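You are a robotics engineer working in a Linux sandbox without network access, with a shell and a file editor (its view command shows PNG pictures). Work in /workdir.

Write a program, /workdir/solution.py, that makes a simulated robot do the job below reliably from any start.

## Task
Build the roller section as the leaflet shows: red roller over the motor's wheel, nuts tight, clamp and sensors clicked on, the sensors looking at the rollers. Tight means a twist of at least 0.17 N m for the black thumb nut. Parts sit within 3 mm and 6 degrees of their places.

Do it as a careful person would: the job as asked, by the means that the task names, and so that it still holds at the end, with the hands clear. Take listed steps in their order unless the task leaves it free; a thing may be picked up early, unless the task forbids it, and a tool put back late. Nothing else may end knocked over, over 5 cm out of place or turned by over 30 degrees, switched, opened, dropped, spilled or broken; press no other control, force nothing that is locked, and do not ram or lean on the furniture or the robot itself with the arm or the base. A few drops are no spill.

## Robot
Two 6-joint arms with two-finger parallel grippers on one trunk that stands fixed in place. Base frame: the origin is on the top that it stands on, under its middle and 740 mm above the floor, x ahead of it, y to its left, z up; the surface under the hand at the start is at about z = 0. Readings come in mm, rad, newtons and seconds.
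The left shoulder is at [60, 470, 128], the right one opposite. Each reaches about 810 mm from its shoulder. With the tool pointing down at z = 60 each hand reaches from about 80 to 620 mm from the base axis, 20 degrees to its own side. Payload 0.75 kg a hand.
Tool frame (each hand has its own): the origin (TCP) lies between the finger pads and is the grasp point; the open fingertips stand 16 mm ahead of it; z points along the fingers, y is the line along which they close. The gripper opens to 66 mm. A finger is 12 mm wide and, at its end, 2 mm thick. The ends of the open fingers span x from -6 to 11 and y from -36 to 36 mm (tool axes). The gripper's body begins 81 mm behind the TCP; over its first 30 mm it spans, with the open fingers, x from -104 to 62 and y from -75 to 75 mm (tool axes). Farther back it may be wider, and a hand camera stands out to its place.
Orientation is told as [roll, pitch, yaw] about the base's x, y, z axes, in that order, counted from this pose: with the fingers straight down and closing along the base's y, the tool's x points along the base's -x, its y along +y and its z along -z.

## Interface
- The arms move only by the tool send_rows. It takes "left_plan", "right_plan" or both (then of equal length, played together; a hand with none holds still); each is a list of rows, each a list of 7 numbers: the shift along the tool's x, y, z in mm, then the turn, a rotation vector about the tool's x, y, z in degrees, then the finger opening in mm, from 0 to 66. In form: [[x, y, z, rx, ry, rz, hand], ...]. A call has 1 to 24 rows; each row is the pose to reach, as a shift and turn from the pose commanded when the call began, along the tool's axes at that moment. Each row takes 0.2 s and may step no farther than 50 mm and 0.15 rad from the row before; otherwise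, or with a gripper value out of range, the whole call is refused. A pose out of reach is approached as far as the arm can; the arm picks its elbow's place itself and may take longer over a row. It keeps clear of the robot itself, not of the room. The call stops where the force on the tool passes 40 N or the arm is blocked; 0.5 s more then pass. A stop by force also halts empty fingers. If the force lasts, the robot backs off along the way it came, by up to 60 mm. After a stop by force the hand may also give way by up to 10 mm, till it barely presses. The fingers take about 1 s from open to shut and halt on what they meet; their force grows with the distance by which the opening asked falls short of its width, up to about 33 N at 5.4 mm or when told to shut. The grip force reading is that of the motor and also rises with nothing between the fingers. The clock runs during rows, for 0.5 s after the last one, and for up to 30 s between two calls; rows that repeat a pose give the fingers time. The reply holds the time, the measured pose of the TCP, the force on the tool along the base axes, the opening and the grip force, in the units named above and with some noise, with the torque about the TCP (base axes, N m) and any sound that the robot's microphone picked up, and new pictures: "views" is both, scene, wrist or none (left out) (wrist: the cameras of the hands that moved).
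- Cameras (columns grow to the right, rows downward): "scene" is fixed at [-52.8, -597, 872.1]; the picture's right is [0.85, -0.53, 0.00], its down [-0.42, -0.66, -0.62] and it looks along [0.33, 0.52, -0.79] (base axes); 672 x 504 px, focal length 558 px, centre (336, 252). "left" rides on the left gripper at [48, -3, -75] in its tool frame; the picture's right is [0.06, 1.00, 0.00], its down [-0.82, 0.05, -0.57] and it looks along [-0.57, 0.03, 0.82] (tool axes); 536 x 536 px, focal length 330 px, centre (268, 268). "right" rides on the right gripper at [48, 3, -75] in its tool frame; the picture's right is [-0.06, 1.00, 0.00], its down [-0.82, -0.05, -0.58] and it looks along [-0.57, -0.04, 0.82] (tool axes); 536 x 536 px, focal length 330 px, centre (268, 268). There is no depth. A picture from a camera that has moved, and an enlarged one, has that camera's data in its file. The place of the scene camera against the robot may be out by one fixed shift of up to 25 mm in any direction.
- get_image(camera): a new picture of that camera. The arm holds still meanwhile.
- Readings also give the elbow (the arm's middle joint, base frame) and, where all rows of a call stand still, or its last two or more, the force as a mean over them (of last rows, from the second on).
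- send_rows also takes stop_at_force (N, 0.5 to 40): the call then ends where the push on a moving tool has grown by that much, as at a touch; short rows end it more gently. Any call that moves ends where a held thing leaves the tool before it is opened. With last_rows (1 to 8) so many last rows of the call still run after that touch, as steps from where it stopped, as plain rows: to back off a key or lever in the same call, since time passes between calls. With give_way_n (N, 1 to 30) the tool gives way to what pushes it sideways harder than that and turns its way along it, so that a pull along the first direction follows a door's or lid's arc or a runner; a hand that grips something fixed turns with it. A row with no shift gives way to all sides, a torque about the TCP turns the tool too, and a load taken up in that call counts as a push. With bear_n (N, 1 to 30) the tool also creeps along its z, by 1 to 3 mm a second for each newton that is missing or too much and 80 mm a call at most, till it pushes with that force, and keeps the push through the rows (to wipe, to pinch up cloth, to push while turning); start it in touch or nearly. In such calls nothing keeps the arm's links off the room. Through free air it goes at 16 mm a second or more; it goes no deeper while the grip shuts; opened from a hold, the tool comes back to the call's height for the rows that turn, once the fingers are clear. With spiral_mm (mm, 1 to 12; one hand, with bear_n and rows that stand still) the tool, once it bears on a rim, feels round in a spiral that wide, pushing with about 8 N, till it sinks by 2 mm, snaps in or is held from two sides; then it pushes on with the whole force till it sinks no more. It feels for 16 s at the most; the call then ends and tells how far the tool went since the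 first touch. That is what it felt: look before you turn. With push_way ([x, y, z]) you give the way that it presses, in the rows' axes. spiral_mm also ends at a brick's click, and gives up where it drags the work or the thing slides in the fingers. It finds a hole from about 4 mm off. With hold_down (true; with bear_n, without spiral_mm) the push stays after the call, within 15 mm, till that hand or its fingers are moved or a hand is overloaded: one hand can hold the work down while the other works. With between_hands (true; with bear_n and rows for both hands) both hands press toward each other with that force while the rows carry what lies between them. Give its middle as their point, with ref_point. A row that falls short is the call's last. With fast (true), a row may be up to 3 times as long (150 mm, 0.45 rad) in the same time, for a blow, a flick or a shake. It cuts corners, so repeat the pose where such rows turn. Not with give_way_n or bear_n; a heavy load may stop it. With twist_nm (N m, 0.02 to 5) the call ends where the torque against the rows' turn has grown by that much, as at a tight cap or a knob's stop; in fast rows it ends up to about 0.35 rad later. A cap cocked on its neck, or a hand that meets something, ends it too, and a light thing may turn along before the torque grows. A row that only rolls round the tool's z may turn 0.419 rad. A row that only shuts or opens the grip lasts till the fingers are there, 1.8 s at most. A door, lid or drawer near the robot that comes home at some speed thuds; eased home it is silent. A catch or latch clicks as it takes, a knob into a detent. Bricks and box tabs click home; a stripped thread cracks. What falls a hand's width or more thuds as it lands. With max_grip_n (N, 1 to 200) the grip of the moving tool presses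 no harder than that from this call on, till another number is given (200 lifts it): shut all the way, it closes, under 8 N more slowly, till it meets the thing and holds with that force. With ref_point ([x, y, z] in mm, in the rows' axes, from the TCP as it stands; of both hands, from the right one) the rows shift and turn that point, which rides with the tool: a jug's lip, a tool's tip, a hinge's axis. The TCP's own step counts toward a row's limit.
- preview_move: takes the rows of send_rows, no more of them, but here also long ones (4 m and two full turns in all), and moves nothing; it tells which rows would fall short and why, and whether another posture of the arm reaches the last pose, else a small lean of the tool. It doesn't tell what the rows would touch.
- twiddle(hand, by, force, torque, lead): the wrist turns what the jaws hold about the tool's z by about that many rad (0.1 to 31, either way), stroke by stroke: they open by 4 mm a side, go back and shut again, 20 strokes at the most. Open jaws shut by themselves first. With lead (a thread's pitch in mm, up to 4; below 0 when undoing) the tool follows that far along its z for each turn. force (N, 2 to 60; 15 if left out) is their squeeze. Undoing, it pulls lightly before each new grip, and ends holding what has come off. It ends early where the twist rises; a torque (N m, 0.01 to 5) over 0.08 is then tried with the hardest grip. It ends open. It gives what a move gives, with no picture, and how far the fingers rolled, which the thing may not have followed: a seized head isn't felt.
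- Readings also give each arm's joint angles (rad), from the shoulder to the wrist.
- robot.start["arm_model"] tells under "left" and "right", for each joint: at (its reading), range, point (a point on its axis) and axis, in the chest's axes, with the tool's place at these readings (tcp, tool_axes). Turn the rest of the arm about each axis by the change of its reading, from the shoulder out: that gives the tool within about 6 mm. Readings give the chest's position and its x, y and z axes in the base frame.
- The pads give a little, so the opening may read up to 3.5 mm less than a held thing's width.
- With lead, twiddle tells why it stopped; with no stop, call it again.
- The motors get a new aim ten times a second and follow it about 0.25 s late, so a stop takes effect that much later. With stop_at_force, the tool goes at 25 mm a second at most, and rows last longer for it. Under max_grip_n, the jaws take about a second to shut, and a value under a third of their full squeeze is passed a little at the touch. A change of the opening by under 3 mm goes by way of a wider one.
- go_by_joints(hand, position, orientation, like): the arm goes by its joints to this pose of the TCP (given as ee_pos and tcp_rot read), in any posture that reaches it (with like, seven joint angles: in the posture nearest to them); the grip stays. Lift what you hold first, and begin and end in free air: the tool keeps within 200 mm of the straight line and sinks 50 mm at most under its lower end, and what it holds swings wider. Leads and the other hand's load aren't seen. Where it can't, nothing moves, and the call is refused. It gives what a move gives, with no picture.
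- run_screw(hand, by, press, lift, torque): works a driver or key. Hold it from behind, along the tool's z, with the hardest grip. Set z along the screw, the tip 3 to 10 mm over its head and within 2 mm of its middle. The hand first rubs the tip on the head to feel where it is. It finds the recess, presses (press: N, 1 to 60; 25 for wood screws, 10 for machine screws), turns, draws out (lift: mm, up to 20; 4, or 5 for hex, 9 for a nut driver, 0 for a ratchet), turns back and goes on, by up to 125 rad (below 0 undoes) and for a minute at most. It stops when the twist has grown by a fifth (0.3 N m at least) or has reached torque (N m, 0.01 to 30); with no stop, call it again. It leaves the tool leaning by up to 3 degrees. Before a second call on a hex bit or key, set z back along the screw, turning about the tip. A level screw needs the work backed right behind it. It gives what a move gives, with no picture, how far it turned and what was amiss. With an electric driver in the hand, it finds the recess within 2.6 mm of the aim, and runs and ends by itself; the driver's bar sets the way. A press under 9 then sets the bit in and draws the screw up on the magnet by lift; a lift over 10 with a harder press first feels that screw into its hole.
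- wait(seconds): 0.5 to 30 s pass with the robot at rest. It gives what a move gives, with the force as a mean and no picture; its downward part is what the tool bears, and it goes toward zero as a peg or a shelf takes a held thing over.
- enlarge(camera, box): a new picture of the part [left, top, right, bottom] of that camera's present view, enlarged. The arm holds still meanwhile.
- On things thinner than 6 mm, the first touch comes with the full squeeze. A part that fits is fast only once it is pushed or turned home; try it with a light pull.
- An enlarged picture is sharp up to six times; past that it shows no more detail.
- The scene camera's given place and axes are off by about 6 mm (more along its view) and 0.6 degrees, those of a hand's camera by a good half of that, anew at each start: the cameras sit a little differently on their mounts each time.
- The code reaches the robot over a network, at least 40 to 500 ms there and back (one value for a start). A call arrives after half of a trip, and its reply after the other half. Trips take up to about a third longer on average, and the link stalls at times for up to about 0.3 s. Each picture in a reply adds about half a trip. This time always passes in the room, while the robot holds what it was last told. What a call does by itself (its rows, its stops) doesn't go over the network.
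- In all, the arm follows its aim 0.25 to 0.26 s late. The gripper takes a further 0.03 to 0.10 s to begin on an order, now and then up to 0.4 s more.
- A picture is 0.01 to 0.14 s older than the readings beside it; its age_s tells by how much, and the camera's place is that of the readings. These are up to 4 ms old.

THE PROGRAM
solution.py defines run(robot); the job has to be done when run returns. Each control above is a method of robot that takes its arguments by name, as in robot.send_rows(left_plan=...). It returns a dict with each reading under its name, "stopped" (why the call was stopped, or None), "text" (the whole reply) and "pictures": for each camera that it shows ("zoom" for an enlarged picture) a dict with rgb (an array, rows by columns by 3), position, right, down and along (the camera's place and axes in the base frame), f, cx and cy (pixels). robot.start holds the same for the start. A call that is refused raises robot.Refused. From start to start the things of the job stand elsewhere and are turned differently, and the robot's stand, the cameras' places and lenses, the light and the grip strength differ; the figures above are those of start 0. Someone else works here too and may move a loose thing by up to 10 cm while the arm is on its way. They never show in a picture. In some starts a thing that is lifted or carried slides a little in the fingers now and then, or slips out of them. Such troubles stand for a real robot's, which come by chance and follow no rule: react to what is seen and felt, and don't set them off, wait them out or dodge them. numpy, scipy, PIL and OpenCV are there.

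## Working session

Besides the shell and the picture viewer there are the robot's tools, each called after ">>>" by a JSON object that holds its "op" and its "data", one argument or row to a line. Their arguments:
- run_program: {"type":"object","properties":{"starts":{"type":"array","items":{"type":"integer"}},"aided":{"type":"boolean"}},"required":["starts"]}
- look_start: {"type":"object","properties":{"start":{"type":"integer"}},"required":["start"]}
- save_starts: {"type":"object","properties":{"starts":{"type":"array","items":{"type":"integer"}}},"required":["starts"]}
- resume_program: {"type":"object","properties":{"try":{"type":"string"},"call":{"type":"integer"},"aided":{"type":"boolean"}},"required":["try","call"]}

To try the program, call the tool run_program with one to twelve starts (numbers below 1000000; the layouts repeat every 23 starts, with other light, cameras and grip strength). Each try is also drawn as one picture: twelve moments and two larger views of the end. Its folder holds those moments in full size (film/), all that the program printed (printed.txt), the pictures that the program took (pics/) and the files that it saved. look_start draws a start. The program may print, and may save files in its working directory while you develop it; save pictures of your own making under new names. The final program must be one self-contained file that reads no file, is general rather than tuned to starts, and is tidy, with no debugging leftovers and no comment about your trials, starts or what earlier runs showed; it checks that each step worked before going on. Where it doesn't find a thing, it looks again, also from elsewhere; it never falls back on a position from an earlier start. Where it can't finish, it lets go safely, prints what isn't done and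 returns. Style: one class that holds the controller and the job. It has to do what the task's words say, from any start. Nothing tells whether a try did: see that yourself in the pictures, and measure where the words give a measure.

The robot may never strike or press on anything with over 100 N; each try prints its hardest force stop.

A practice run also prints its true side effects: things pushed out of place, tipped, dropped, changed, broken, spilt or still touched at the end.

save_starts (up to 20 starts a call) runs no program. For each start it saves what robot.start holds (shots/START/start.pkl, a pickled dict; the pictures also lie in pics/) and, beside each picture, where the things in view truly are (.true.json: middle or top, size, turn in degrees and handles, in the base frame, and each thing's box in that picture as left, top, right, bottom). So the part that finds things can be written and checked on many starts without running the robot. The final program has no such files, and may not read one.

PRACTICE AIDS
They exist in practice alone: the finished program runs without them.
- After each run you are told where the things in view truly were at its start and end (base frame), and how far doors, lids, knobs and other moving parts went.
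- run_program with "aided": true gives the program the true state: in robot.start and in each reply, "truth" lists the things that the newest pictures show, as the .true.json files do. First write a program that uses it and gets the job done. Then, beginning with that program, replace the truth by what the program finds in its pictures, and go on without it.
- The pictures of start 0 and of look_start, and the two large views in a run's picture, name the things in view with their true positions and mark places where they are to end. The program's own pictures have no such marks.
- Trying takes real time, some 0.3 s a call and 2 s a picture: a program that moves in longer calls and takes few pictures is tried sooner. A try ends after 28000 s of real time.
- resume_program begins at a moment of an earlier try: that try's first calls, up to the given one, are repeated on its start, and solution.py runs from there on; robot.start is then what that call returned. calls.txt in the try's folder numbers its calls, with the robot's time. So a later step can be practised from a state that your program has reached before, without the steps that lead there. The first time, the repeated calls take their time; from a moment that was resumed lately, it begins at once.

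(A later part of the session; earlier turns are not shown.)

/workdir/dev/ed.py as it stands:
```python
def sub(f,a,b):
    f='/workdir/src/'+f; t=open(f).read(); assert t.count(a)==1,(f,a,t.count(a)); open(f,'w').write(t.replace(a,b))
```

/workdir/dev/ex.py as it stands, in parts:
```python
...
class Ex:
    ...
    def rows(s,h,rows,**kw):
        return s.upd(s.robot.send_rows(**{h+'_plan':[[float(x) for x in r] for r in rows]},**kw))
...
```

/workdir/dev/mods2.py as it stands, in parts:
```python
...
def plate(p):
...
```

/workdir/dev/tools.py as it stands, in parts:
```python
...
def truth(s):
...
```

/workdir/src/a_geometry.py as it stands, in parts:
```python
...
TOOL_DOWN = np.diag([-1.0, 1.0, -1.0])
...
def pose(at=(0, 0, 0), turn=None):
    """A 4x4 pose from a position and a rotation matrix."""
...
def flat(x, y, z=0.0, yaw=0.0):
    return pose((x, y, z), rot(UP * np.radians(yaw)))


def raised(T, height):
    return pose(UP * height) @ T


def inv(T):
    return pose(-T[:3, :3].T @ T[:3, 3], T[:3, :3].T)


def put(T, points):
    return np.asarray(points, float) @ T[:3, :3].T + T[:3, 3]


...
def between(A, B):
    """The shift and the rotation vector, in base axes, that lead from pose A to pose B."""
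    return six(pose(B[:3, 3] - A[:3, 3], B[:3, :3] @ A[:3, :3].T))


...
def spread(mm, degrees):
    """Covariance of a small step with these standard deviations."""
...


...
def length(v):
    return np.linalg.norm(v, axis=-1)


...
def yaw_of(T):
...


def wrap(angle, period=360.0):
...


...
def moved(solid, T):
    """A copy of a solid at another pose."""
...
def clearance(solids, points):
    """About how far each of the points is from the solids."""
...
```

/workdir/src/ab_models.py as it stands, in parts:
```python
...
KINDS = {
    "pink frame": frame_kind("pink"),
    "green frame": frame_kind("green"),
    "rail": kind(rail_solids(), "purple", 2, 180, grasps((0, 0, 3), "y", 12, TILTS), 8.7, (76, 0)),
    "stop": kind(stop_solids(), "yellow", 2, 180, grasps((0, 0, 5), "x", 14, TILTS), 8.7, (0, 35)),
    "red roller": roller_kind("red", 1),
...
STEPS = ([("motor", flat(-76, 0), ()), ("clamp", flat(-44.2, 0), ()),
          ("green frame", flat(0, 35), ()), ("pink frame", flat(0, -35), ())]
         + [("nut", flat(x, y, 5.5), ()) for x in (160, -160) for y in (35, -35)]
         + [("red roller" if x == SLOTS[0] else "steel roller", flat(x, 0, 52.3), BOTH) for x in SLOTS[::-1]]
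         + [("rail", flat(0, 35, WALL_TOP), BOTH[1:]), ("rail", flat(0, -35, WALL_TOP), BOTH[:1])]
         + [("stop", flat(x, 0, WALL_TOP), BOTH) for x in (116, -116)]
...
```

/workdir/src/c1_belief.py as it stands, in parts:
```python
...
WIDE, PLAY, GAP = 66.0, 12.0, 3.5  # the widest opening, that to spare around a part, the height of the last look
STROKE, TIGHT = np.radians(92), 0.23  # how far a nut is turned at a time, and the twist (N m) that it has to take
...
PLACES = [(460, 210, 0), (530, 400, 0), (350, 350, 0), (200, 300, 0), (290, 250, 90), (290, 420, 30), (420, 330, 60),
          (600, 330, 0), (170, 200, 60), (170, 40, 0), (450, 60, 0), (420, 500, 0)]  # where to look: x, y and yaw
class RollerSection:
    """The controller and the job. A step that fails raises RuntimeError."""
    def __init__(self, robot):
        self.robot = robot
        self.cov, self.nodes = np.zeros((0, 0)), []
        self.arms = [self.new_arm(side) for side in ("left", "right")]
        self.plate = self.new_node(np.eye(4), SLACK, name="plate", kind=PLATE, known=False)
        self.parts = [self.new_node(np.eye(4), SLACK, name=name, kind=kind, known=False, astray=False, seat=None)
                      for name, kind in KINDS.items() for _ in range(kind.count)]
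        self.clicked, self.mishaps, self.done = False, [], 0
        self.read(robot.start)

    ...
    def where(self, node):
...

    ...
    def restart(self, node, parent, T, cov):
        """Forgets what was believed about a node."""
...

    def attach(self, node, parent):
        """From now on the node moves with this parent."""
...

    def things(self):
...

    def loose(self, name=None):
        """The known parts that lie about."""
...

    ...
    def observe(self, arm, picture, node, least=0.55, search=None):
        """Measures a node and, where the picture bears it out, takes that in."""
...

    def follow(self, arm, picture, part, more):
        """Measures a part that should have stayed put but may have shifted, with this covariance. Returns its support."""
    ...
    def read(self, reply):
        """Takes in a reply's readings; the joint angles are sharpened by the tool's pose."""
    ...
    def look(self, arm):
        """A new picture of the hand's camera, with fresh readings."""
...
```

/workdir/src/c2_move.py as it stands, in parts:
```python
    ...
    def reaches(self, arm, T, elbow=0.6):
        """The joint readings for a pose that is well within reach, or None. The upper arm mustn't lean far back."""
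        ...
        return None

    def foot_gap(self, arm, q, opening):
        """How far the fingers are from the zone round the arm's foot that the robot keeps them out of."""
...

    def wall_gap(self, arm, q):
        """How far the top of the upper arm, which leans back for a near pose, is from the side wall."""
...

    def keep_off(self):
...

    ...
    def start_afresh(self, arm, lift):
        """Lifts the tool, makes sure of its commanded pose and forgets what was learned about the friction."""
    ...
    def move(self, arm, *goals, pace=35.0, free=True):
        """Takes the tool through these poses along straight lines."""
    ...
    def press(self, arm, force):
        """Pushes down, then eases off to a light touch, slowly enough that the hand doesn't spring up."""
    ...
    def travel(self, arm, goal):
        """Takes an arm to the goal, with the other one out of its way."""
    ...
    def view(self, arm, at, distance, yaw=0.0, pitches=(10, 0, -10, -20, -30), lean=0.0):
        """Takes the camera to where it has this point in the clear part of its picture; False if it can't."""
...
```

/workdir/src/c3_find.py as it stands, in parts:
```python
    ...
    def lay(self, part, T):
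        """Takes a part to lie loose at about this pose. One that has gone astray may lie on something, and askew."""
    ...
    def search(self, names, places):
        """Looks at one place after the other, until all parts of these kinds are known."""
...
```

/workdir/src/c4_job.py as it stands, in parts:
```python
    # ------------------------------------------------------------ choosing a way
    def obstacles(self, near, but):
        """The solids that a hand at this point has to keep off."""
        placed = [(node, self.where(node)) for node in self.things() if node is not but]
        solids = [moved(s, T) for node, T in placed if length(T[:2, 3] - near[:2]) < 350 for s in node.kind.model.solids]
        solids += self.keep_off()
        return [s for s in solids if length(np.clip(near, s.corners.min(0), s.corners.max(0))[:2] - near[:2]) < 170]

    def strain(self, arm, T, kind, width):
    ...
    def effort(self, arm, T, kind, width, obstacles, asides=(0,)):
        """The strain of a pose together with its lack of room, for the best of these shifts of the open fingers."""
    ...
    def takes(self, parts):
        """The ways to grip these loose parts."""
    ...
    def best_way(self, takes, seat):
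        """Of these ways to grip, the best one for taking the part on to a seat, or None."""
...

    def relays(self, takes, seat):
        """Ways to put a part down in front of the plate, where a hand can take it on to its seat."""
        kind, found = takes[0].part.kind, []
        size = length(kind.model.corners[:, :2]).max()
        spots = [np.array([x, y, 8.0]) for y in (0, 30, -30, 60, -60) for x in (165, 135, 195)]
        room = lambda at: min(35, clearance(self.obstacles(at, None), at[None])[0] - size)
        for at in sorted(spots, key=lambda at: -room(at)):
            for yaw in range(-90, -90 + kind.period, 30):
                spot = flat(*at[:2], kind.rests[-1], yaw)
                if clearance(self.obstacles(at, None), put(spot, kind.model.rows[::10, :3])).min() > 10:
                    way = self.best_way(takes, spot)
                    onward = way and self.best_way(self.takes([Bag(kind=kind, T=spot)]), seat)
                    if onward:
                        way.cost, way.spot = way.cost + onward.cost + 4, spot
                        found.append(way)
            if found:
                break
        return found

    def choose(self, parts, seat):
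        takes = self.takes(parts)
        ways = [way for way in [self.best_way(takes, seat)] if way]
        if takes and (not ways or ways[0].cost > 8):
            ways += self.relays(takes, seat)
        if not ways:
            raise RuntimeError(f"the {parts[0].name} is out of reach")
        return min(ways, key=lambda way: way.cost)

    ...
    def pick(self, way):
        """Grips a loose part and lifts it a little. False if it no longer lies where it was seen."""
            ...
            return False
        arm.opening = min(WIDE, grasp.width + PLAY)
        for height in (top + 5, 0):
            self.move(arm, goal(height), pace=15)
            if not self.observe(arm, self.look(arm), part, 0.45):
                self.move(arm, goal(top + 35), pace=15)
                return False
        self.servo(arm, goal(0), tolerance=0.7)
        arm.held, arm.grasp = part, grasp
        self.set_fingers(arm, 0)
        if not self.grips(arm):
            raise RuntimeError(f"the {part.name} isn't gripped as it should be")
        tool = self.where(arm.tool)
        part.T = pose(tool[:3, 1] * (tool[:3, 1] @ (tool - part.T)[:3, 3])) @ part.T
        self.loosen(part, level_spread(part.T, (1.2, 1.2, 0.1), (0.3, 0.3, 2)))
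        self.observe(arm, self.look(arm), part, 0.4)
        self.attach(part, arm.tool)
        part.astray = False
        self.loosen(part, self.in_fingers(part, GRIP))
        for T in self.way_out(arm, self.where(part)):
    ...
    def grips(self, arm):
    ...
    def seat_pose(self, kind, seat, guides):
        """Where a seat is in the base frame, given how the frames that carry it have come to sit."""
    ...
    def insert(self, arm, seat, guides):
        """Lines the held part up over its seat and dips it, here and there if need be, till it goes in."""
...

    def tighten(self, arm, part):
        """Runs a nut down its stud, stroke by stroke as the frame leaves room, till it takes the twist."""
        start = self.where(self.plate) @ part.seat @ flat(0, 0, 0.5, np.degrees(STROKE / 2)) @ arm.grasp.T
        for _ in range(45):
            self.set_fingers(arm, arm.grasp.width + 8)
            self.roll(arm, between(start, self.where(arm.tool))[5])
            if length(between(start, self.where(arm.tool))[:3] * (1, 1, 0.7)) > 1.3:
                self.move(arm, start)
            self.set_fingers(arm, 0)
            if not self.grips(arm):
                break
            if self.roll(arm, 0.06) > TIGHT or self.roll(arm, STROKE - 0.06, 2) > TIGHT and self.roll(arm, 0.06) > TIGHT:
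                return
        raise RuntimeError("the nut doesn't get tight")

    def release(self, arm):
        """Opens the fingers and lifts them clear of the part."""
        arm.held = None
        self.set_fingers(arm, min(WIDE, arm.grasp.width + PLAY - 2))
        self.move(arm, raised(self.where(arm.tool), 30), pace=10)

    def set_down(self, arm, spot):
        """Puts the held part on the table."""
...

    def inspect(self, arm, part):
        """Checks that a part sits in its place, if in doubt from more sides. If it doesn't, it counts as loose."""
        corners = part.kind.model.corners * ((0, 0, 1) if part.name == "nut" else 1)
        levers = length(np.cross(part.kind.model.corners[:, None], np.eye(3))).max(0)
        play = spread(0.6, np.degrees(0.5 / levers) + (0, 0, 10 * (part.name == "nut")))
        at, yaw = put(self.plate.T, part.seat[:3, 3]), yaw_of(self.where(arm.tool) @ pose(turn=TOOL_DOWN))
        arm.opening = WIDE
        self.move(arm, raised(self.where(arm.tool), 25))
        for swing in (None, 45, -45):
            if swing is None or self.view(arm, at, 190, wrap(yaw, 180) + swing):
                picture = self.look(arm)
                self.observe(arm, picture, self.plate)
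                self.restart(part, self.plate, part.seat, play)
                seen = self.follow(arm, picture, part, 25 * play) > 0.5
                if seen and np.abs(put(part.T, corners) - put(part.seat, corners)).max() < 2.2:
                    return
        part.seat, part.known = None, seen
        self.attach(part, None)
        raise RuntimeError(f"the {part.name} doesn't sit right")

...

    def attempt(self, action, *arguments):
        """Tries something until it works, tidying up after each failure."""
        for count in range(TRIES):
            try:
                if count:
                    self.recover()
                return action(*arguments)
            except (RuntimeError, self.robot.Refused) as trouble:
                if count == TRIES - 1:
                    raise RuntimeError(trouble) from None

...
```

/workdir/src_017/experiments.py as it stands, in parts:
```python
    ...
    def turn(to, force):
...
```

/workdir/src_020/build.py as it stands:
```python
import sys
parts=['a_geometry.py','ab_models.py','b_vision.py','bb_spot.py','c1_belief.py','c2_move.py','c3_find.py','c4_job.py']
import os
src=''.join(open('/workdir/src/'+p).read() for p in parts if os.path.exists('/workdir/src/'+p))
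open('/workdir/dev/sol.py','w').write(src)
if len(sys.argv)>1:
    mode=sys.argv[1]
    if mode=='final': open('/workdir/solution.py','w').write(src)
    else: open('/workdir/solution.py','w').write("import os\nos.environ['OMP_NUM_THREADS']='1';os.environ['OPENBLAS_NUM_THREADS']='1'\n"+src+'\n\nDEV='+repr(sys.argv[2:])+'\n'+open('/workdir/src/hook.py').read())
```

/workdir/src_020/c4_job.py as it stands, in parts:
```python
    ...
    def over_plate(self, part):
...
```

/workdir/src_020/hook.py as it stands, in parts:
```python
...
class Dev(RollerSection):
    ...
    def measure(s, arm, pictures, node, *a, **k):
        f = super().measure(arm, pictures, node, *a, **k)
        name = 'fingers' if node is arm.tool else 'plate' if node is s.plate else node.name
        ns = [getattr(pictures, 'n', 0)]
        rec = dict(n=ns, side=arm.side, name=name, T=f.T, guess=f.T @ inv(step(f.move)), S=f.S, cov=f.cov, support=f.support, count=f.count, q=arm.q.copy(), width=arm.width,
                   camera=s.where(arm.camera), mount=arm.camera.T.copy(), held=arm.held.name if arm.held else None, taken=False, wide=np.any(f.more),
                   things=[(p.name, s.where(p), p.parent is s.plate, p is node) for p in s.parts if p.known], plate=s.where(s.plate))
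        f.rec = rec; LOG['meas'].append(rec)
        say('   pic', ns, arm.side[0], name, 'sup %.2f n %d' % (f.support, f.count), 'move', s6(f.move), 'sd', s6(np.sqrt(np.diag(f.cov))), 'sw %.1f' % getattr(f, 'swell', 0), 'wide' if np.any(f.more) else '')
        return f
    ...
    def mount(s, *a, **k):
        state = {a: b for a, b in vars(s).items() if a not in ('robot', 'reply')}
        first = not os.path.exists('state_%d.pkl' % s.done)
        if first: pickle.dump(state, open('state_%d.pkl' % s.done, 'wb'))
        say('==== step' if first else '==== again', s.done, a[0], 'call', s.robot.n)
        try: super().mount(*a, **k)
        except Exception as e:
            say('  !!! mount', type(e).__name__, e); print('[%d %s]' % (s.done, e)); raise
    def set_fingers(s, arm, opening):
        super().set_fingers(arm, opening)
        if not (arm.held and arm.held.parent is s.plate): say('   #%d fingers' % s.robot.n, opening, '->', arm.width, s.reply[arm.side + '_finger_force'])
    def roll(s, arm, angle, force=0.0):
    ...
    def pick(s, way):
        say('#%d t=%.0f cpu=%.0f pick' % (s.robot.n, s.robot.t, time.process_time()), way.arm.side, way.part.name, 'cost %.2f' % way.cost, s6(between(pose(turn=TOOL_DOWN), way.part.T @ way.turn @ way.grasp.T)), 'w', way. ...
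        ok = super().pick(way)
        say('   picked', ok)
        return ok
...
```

```bash
cd /workdir/src && PYTHONPATH=/workdir/dev python - <<'E'
from ed import sub
t=open('c4_job.py').read(); i=t.index('    def relays(self'); j=t.index('    def choose(self')
t=t[:i]+'''    def free_spots(self, part):
        """For each place in front of the plate, the roomiest first: the poses in which a part can lie there."""
        kind, size = part.kind, length(part.kind.model.corners[:, :2]).max()
        obstacles = self.obstacles(np.array([165.0, 0, 0]), part, 300)
        places = np.array([(x, y, 8.0) for y in (0, 30, -30, 60, -60) for x in (165, 135, 195)])
        for x, y, _ in places[np.argsort(-np.minimum(35, clearance(obstacles, places) - size), kind="stable")]:
            spots = [flat(x, y, kind.rests[-1], yaw) for yaw in range(-90, -90 + kind.period, 30)]
            yield [T for T in spots if clearance(obstacles, put(T, kind.model.rows[::10, :3])).min() > 10]

    def relays(self, takes, seat):
        """Ways to put a part down in front of the plate, where a hand can take it on to its seat."""
        found = []
        for spots in self.free_spots(takes[0].part):
            for spot in spots:
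                way = self.best_way(takes, spot)
                onward = way and self.best_way(self.takes([Bag(kind=way.part.kind, T=spot)]), seat)
                if onward:
                    way.cost, way.spot = way.cost + onward.cost + 4, spot
                    found.append(way)
            if found:
                break
        return found

'''+t[j:]
i=t.index('    def tighten(self'); j=t.index('    def release(self')
t=t[:i]+'''    def tighten(self, arm, nut):
        """Runs a nut down its stud, stroke by stroke as the frame leaves room, till it keeps taking the twist.

        Friction can feel like tightness, so an early resistance has to last longer.
        """
        start = self.where(self.plate) @ nut.seat @ flat(0, 0, 0.5, np.degrees(STROKE / 2)) @ arm.grasp.T
        arm.opening, twists = arm.grasp.width + 8, []
        self.travel(arm, start)
        while len(twists) < 45:
            if length(between(start, self.where(arm.tool))[:3] * (1, 1, 0.7)) > 1.3:
                self.move(arm, start)
            self.set_fingers(arm, 0)
            if not self.grips(arm):
                self.lose(nut)
                raise RuntimeError("the nut has come off")
            twist = self.roll(arm, 0.09)
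            twists.append(twist if twist > 1.3 * TIGHT else max(twist, self.roll(arm, STROKE - 0.09, 2)))
            if len(twists) > 5 and min(twists[-3 if len(twists) > 22 else -6:]) > TIGHT:
                return self.release(arm)
            self.set_fingers(arm, arm.grasp.width + 8)
            self.roll(arm, between(start, self.where(arm.tool))[5])
        raise RuntimeError("the nut doesn't get tight")

'''+t[j:]
i=t.index('    def inspect(self'); j=t.index('    def attempt(self')
t=t[:i]+'''    def lose(self, part, seen=False):
        """A part isn't where it should be; if it wasn't seen either, it has to be looked for."""
        self.attach(part, None)
        part.seat, part.astray, part.known = None, True, seen

    def inspect(self, arm, part):
        """Checks that a part sits in its place, if in doubt from more sides."""
        corners = part.kind.model.corners * ((0, 0, 1) if part.name == "nut" else 1)
        levers = length(np.cross(part.kind.model.corners[:, None], np.eye(3))).max(0)
        play = spread(0.6, np.degrees(0.5 / levers) + (0, 0, 10 * (part.name == "nut")))
        at, yaw = put(self.plate.T, part.seat[:3, 3]), yaw_of(self.where(arm.tool) @ pose(turn=TOOL_DOWN))
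        arm.opening = WIDE
        self.move(arm, raised(self.where(arm.tool), 25))
        for swing in (None, 45, -45):
            if swing is None or self.view(arm, at, 190, wrap(yaw, 180) + swing):
                picture = self.look(arm)
                self.observe(arm, picture, self.plate)
                self.restart(part, self.plate, part.seat, play)
                seen = self.follow(arm, picture, part, 25 * play) > 0.5
                if seen and np.abs(put(part.T, corners) - put(part.seat, corners)).max() < 2.2:
                    return
        if part.name != "nut" or not seen:
            self.lose(part, seen)
        raise RuntimeError(f"the {part.name} doesn't sit right")

    def fetch(self, name, seat):
        """Gets a part of this kind into a hand that can take it to the seat, if need be by way of the table."""
        for _ in range(8):
            for part in self.parts:
                if part.name == name and not part.known and part.T[0, 3]:
                    self.search([name], [(*part.T[:2, 3], yaw) for yaw in (0, 60)])
            if not self.loose(name):
                self.search([name], [(x, sign * y, yaw) for sign in (-1, 1) for x, y, yaw in PLACES])
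            if not self.loose(name):
                raise RuntimeError(f"no {name} is found")
            way = self.choose([part for part in self.loose(name) if self.over_plate(part.T)] or self.loose(name), seat)
            if self.pick(way):
                if way.spot is None:
                    return way.arm
                self.set_down(way.arm, way.spot)
        raise RuntimeError(f"the {name} can't be picked up")

    def place(self, name, seat, guides):
        """Puts a part of this kind on its seat and lets go of it."""
        arm = self.fetch(name, self.seat_pose(KINDS[name], seat, guides))
        part = arm.held
        self.insert(arm, seat, guides)
        if name == "nut":
            self.press(arm, 4)
            self.roll(arm, STROKE / 2, 2)
        self.attach(part, self.plate)
        part.seat, part.arm = seat, arm
        self.release(arm)
        if part.kind.click and not self.clicked:
            self.lose(part, True)
            raise RuntimeError(f"the {name} has come loose")
        return part

    def mount(self, name, seat, carriers):
        """One step of the leaflet, or what is left of it after a failure."""
        part = next((part for part in self.parts if part.seat is seat), None)
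        part = part or self.place(name, seat, [part for part in self.parts if part.name in carriers])
        if name == "nut":
            self.tighten(part.arm, part)
        self.inspect(part.arm, part)
        self.mishaps = []

    def recover(self):
        """After a failure: notes the pose, and puts down what a hand still holds or notes where it has lost it."""
        for arm in self.arms:
            part = arm.held
            if part and not (self.grips(arm) and part.parent is arm.tool):
                self.lose(part)
                arm.held = None
            if arm.opening == 0 and not arm.held:
                self.release(arm)
            if not arm.parked:
                self.mishaps.append((arm.side, self.where(arm.tool)))
                self.start_afresh(arm, 25)
            if arm.held:
                spots = [T for spots in itertools.islice(self.free_spots(part), 4) for T in spots] + part.homes
                self.set_down(arm, min(spots, key=lambda T: self.effort(
                    arm, T @ inv(part.T), part.kind, arm.grasp.width, self.obstacles(T[:3, 3], part))))

'''+t[j:]
open('c4_job.py','w').write(t)
sub('c4_job.py','''    def obstacles(self, near, but):
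        """The solids that a hand at this point has to keep off."""
        placed = [(node, self.where(node)) for node in self.things() if node is not but]
        solids = [moved(s, T) for node, T in placed if length(T[:2, 3] - near[:2]) < 350 for s in node.kind.model.solids]
        solids += self.keep_off()
        return [s for s in solids if length(np.clip(near, s.corners.min(0), s.corners.max(0))[:2] - near[:2]) < 170]
''','''    def obstacles(self, near, but, radius=160):
        """The solids that a hand at this point has to keep off."""
        placed = [(node.kind.model, self.where(node)) for node in self.things() if node is not but]
        solids = [moved(s, T) for model, T in placed if length(T[:2, 3] - near[:2]) < radius + 200 for s in model.solids]
        solids += self.keep_off()
        return [s for s in solids if length(np.clip(near, s.corners.min(0), s.corners.max(0))[:2] - near[:2]) < radius]
''')
sub('c4_job.py','''        arm.held, arm.grasp = part, grasp
''','''        arm.held, arm.grasp = part, grasp
        if not (part.astray or self.over_plate(part.T)):
            part.homes.append(part.T)
''')
sub('c1_belief.py','''known=False, astray=False, seat=None)
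                      for name, kind in KINDS.items() for _ in range(kind.count)]''','''known=False, astray=False, seat=None,
                                    homes=[]) for name, kind in KINDS.items() for _ in range(kind.count)]''')
E
sed -i "s/print('\[%d %s\]' % (s.done, e)); raise/print('[%d %s]' % (s.done, str(e)[:28])); raise/" hook.py
sed -i "s/'RELAY' if way.spot is not None else '')/'aside', way.aside, 'RELAY' if way.spot is not None else '')/" hook.py
sed -i "s/ 'sw %.1f' % getattr(f, 'swell', 0),//" hook.py
sed -i "s/if not (arm.held and arm.held.parent is s.plate): say/if arm.held or arm.grasp.width != 24: say/" hook.py
python build.py; cd ../dev; cat > plan_test.py <<'E'
from tools import *
from multiprocessing import Pool
class R: pass
only=[a for a in sys.argv[1:] if not a.isdigit()]
def one(s):
    r=R(); r.start=start(s); job=RollerSection(r); out=[]
    job.plate.known=True; job.plate.T=flat(304,-10 if s%23 in (8,17,22) else 40,16,-90)
    for n,T in truth(s):
        p=[p for p in job.parts if p.name==n and not p.known][0]; job.lay(p,T)
    for name,seat,car in STEPS:
        if not job.loose(name): out.append('%d %s not in truth'%(s,name)); continue
        t0=time.time(); S=job.plate.T@seat
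        if only and not any(o in name for o in only):
            p=job.loose(name)[0]; p.parent=job.plate; p.T=seat; continue
        try: w=job.choose(job.loose(name),S)
        except RuntimeError as e:
            out.append('%d !!! %s %s'%(s,e,[p.T[:2,3] for p in job.loose(name)])); p=job.loose(name)[0]; p.parent=job.plate; p.T=seat; continue
        T=w.part.T@w.turn@w.grasp.T; U=(S if w.spot is None else w.spot)@w.grasp.T; q=job.reaches(w.arm,T)
        out.append('%d %s %s cost %.1f w %d at %s tilt %.0f aside %.0f foot %.0f wall %.0f q %s place tilt %.0f %s %.1fs'%(s,name,w.arm.side[0],w.cost,w.grasp.width,w.part.T[:2,3].round(),np.degrees(np.arccos(-T[2,2]-1e-9)),w.aside,job.foot_gap(w.arm,q,w.grasp.width+PLAY),job.wall_gap(w.arm,q),q[[1,2,5]],np.degrees(np.arccos(-U[2,2]-1e-9)),'' if w.spot is None else 'RELAY %s %d'%(w.spot[:2,3],yaw_of(w.spot)),time.time()-t0))
        w.part.parent=job.plate; w.part.T=seat
    return out
if __name__=='__main__':
    with Pool(2) as p:
        for out in p.imap(one,[int(a) for a in sys.argv[1:] if a.isdigit()]): print('\n'.join(out),flush=True)
E
time python plan_test.py 8 10
```

```text
8 motor r cost 6.1 w 24 at [ 132. -275.] tilt 0 aside 0 foot 45 wall 1080 q [-0.24  2.58 -0.84] place tilt 0 RELAY [165.   0.] -90 2.4s
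8 clamp r cost 7.5 w 16 at [ 197. -447.] tilt 16 aside 0 foot 11 wall 1019 q [-0.26  2.59  0.21] place tilt 16 RELAY [165.   0.] -59 11.5s
8 green frame r cost 0.9 w 8 at [ 473. -206.] tilt 0 aside 0 foot 340 wall 930 q [ 0.55  1.35 -1.03] place tilt 0  0.4s
8 pink frame l cost 0.5 w 8 at [469. 187.] tilt 0 aside 0 foot 348 wall 169 q [ 0.58  1.3  -0.98] place tilt 0  0.4s
8 nut r cost 0.9 w 24 at [ 390. -345.] tilt 0 aside 0 foot 213 wall 994 q [0.2  2.04 0.08] place tilt 0  0.5s
8 nut r cost 1.1 w 24 at [ 317. -227.] tilt 0 aside 0 foot 197 wall 973 q [ 0.2   2.04 -0.73] place tilt 0  0.3s
8 nut not in truth
8 nut not in truth
8 steel roller l cost 2.7 w 22 at [298. 395.] tilt 0 aside 0 foot 112 wall 68 q [-0.07  2.41 -0.1 ] place tilt 24  1.4s
8 steel roller l cost 2.7 w 22 at [260. 303.] tilt 0 aside 0 foot 118 wall 67 q [-0.04  2.37  0.29] place tilt 24  1.3s
8 steel roller l cost 3.2 w 22 at [206. 434.] tilt 0 aside 0 foot 13 wall 45 q [-0.42  2.73 -0.16] place tilt 16  0.9s
8 steel roller l cost 3.6 w 22 at [167. 341.] tilt 14 aside 0 foot 33 wall 42 q [-0.16  2.54  0.29] place tilt 16  0.9s
8 steel roller l cost 3.2 w 22 at [187. 388.] tilt 14 aside 0 foot 26 wall 45 q [-0.2   2.58  0.1 ] place tilt 21  0.5s
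8 red roller l cost 1.7 w 22 at [279. 349.] tilt 0 aside 0 foot 113 wall 65 q [-0.07  2.41  0.1 ] place tilt 0  1.0s
8 rail r cost 2.0 w 12 at [ 315. -271.] tilt 0 aside 0 foot 173 wall 990 q [0.14 2.15 0.72] place tilt 0  1.2s
8 rail l cost 1.6 w 12 at [298. 238.] tilt 0 aside 0 foot 181 wall 109 q [0.16 2.12 0.83] place tilt 0  0.6s
8 stop r cost 5.6 w 14 at [ 625. -335.] tilt 24 aside 0 foot 422 wall 970 q [0.63 1.38 0.18] place tilt 24  0.6s
8 stop l cost 2.3 w 14 at [536. 401.] tilt 0 aside 0 foot 336 wall 98 q [0.57 1.44 0.4 ] place tilt 0  0.6s
8 sensor not in truth
8 sensor not in truth
10 motor r cost 6.0 w 24 at [ 137. -221.] tilt 0 aside 0 foot 113 wall 1088 q [-0.08  2.41 -0.07] place tilt 0 RELAY [165.   0.] -90 1.8s
10 clamp r cost 4.5 w 44 at [ 130. -357.] tilt 24 aside 0 foot 23 wall 1102 q [-0.14  2.52 -0.03] place tilt 24  0.7s
10 green frame r cost 2.2 w 8 at [ 473. -152.] tilt 16 aside 0 foot 362 wall 982 q [ 0.54  1.38 -1.1 ] place tilt 16  0.5s
10 pink frame l cost 0.4 w 8 at [478. 228.] tilt 0 aside 0 foot 333 wall 201 q [ 0.53  1.39 -0.99] place tilt 0  0.4s
10 nut r cost 0.9 w 24 at [ 274. -333.] tilt 0 aside 0 foot 114 wall 1077 q [-0.07  2.41 -0.09] place tilt 0  0.7s
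10 nut r cost 0.9 w 24 at [ 380. -399.] tilt 0 aside 0 foot 185 wall 1056 q [ 0.13  2.14 -0.15] place tilt 0  0.5s
10 nut r cost 5.1 w 24 at [ 365. -269.] tilt 0 aside 0 foot 223 wall 1027 q [ 0.23  1.99 -0.13] place tilt 0 RELAY [165.   0.] -90 0.8s
10 nut not in truth
10 steel roller l cost 1.5 w 22 at [296. 460.] tilt 0 aside 0 foot 94 wall 124 q [-0.12  2.46  0.26] place tilt 16  2.0s
10 steel roller l cost 2.1 w 22 at [318. 363.] tilt 0 aside 0 foot 128 wall 126 q [0.01 2.31 0.61] place tilt 8  2.1s
10 steel roller l cost 2.1 w 22 at [221. 340.] tilt 0 aside 0 foot 51 wall 86 q [-0.21  2.56  0.89] place tilt 0  1.7s
10 steel roller l cost 2.5 w 22 at [209. 389.] tilt 0 aside 0 foot 17 wall 78 q [-0.34  2.68  0.71] place tilt 0  1.4s
10 steel roller l cost 4.6 w 22 at [198. 438.] tilt 14 aside 0 foot 8 wall 118 q [-0.25  2.62  0.27] place tilt 21  0.9s
10 red roller not in truth
10 rail l cost 1.4 w 12 at [316. 274.] tilt 0 aside 0 foot 174 wall 150 q [0.14 2.16 0.61] place tilt 0  1.2s
10 rail r cost 2.4 w 12 at [ 291. -210.] tilt 8 aside 0 foot 191 wall 1028 q [0.16 2.13 1.09] place tilt 8  0.6s
10 stop r cost 2.8 w 14 at [ 558. -275.] tilt 0 aside 0 foot 381 wall 991 q [0.75 1.11 0.94] place tilt 0  0.7s
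10 stop l cost 0.4 w 14 at [520. 507.] tilt 0 aside 0 foot 312 wall 114 q [ 0.51  1.54 -0.62] place tilt 0  0.4s
10 sensor not in truth
10 sensor not in truth
real	0m26.282s
user	0m41.016s
sys	0m0.344s
```

```bash
cd /workdir; ls; ls src dev runs | head -150; wc -l src/*.py
```

```text
dev
pics
runs
shots
solution.py
src
src_017
src_020
start0
dev:
__pycache__
ba.py
bundle.py
col.py
cols.pkl
det.py
det2.py
det3.py
dr.py
dump.py
ed.py
ex.py
fit_007_start0.pkl
fit_007_start3.pkl
fit_007_start8.pkl
kin.py
label.py
labels.pkl
leaf.py
mods.py
mods2.py
mont.py
old_c_job.py
plan_test.py
plateT.pkl
sol.py
st.py
t1.py
t10.py
t11.py
t12.py
t13.py
t2.py
t20.py
t21.py
t22.py
t23.py
t24.py
t3.py
t30.py
t31.py
t32.py
t4.py
t40.py
t41.py
t42.py
t43.py
t44.py
t45.py
t46.py
t47.py
t5.py
t50.py
t51.py
t52.py
t53.py
t54.py
t55.py
t56.py
t57.py
t6.py
t60.py
t61.py
t62.py
t63.py
t64.py
t65.py
t66.py
t67.py
t68.py
t69.py
t7.py
t8.py
t9.py
tools.py
util.py
v.py
vis.py

runs:
002_start1
004_start0
005_start0
006_start0
007_start0
007_start3
007_start8
008_start0
008_start3
009_start0
009_start3
010_start1
010_start10
010_start2
010_start4
010_start5
010_start6
010_start7
010_start9
011_start0
011_start1
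012_start0
013_start0
014_start0
014_start2
014_start3
014_start4
015_start2
016_start2
017_start0
017_start11
017_start12
017_start13
017_start3
017_start8
018_start0
019_start12
020_start26
020_start31
020_start32
020_start33
020_start34
020_start35
020_start36
020_start37
020_start39
020_start40
020_start43
020_start45

src:
a_geometry.py
ab_models.py
b_vision.py
bb_spot.py
build.py
c1_belief.py
c2_move.py
c3_find.py
c4_job.py
experiments.py
experiments_old.py
hook.py
hook_old.py
   256 src/a_geometry.py
   171 src/ab_models.py
   209 src/b_vision.py
   105 src/bb_spot.py
     9 src/build.py
   189 src/c1_belief.py
   234 src/c2_move.py
   119 src/c3_find.py
   398 src/c4_job.py
    15 src/experiments.py
   127 src/experiments_old.py
   103 src/hook.py
   101 src/hook_old.py
  2036 total
```

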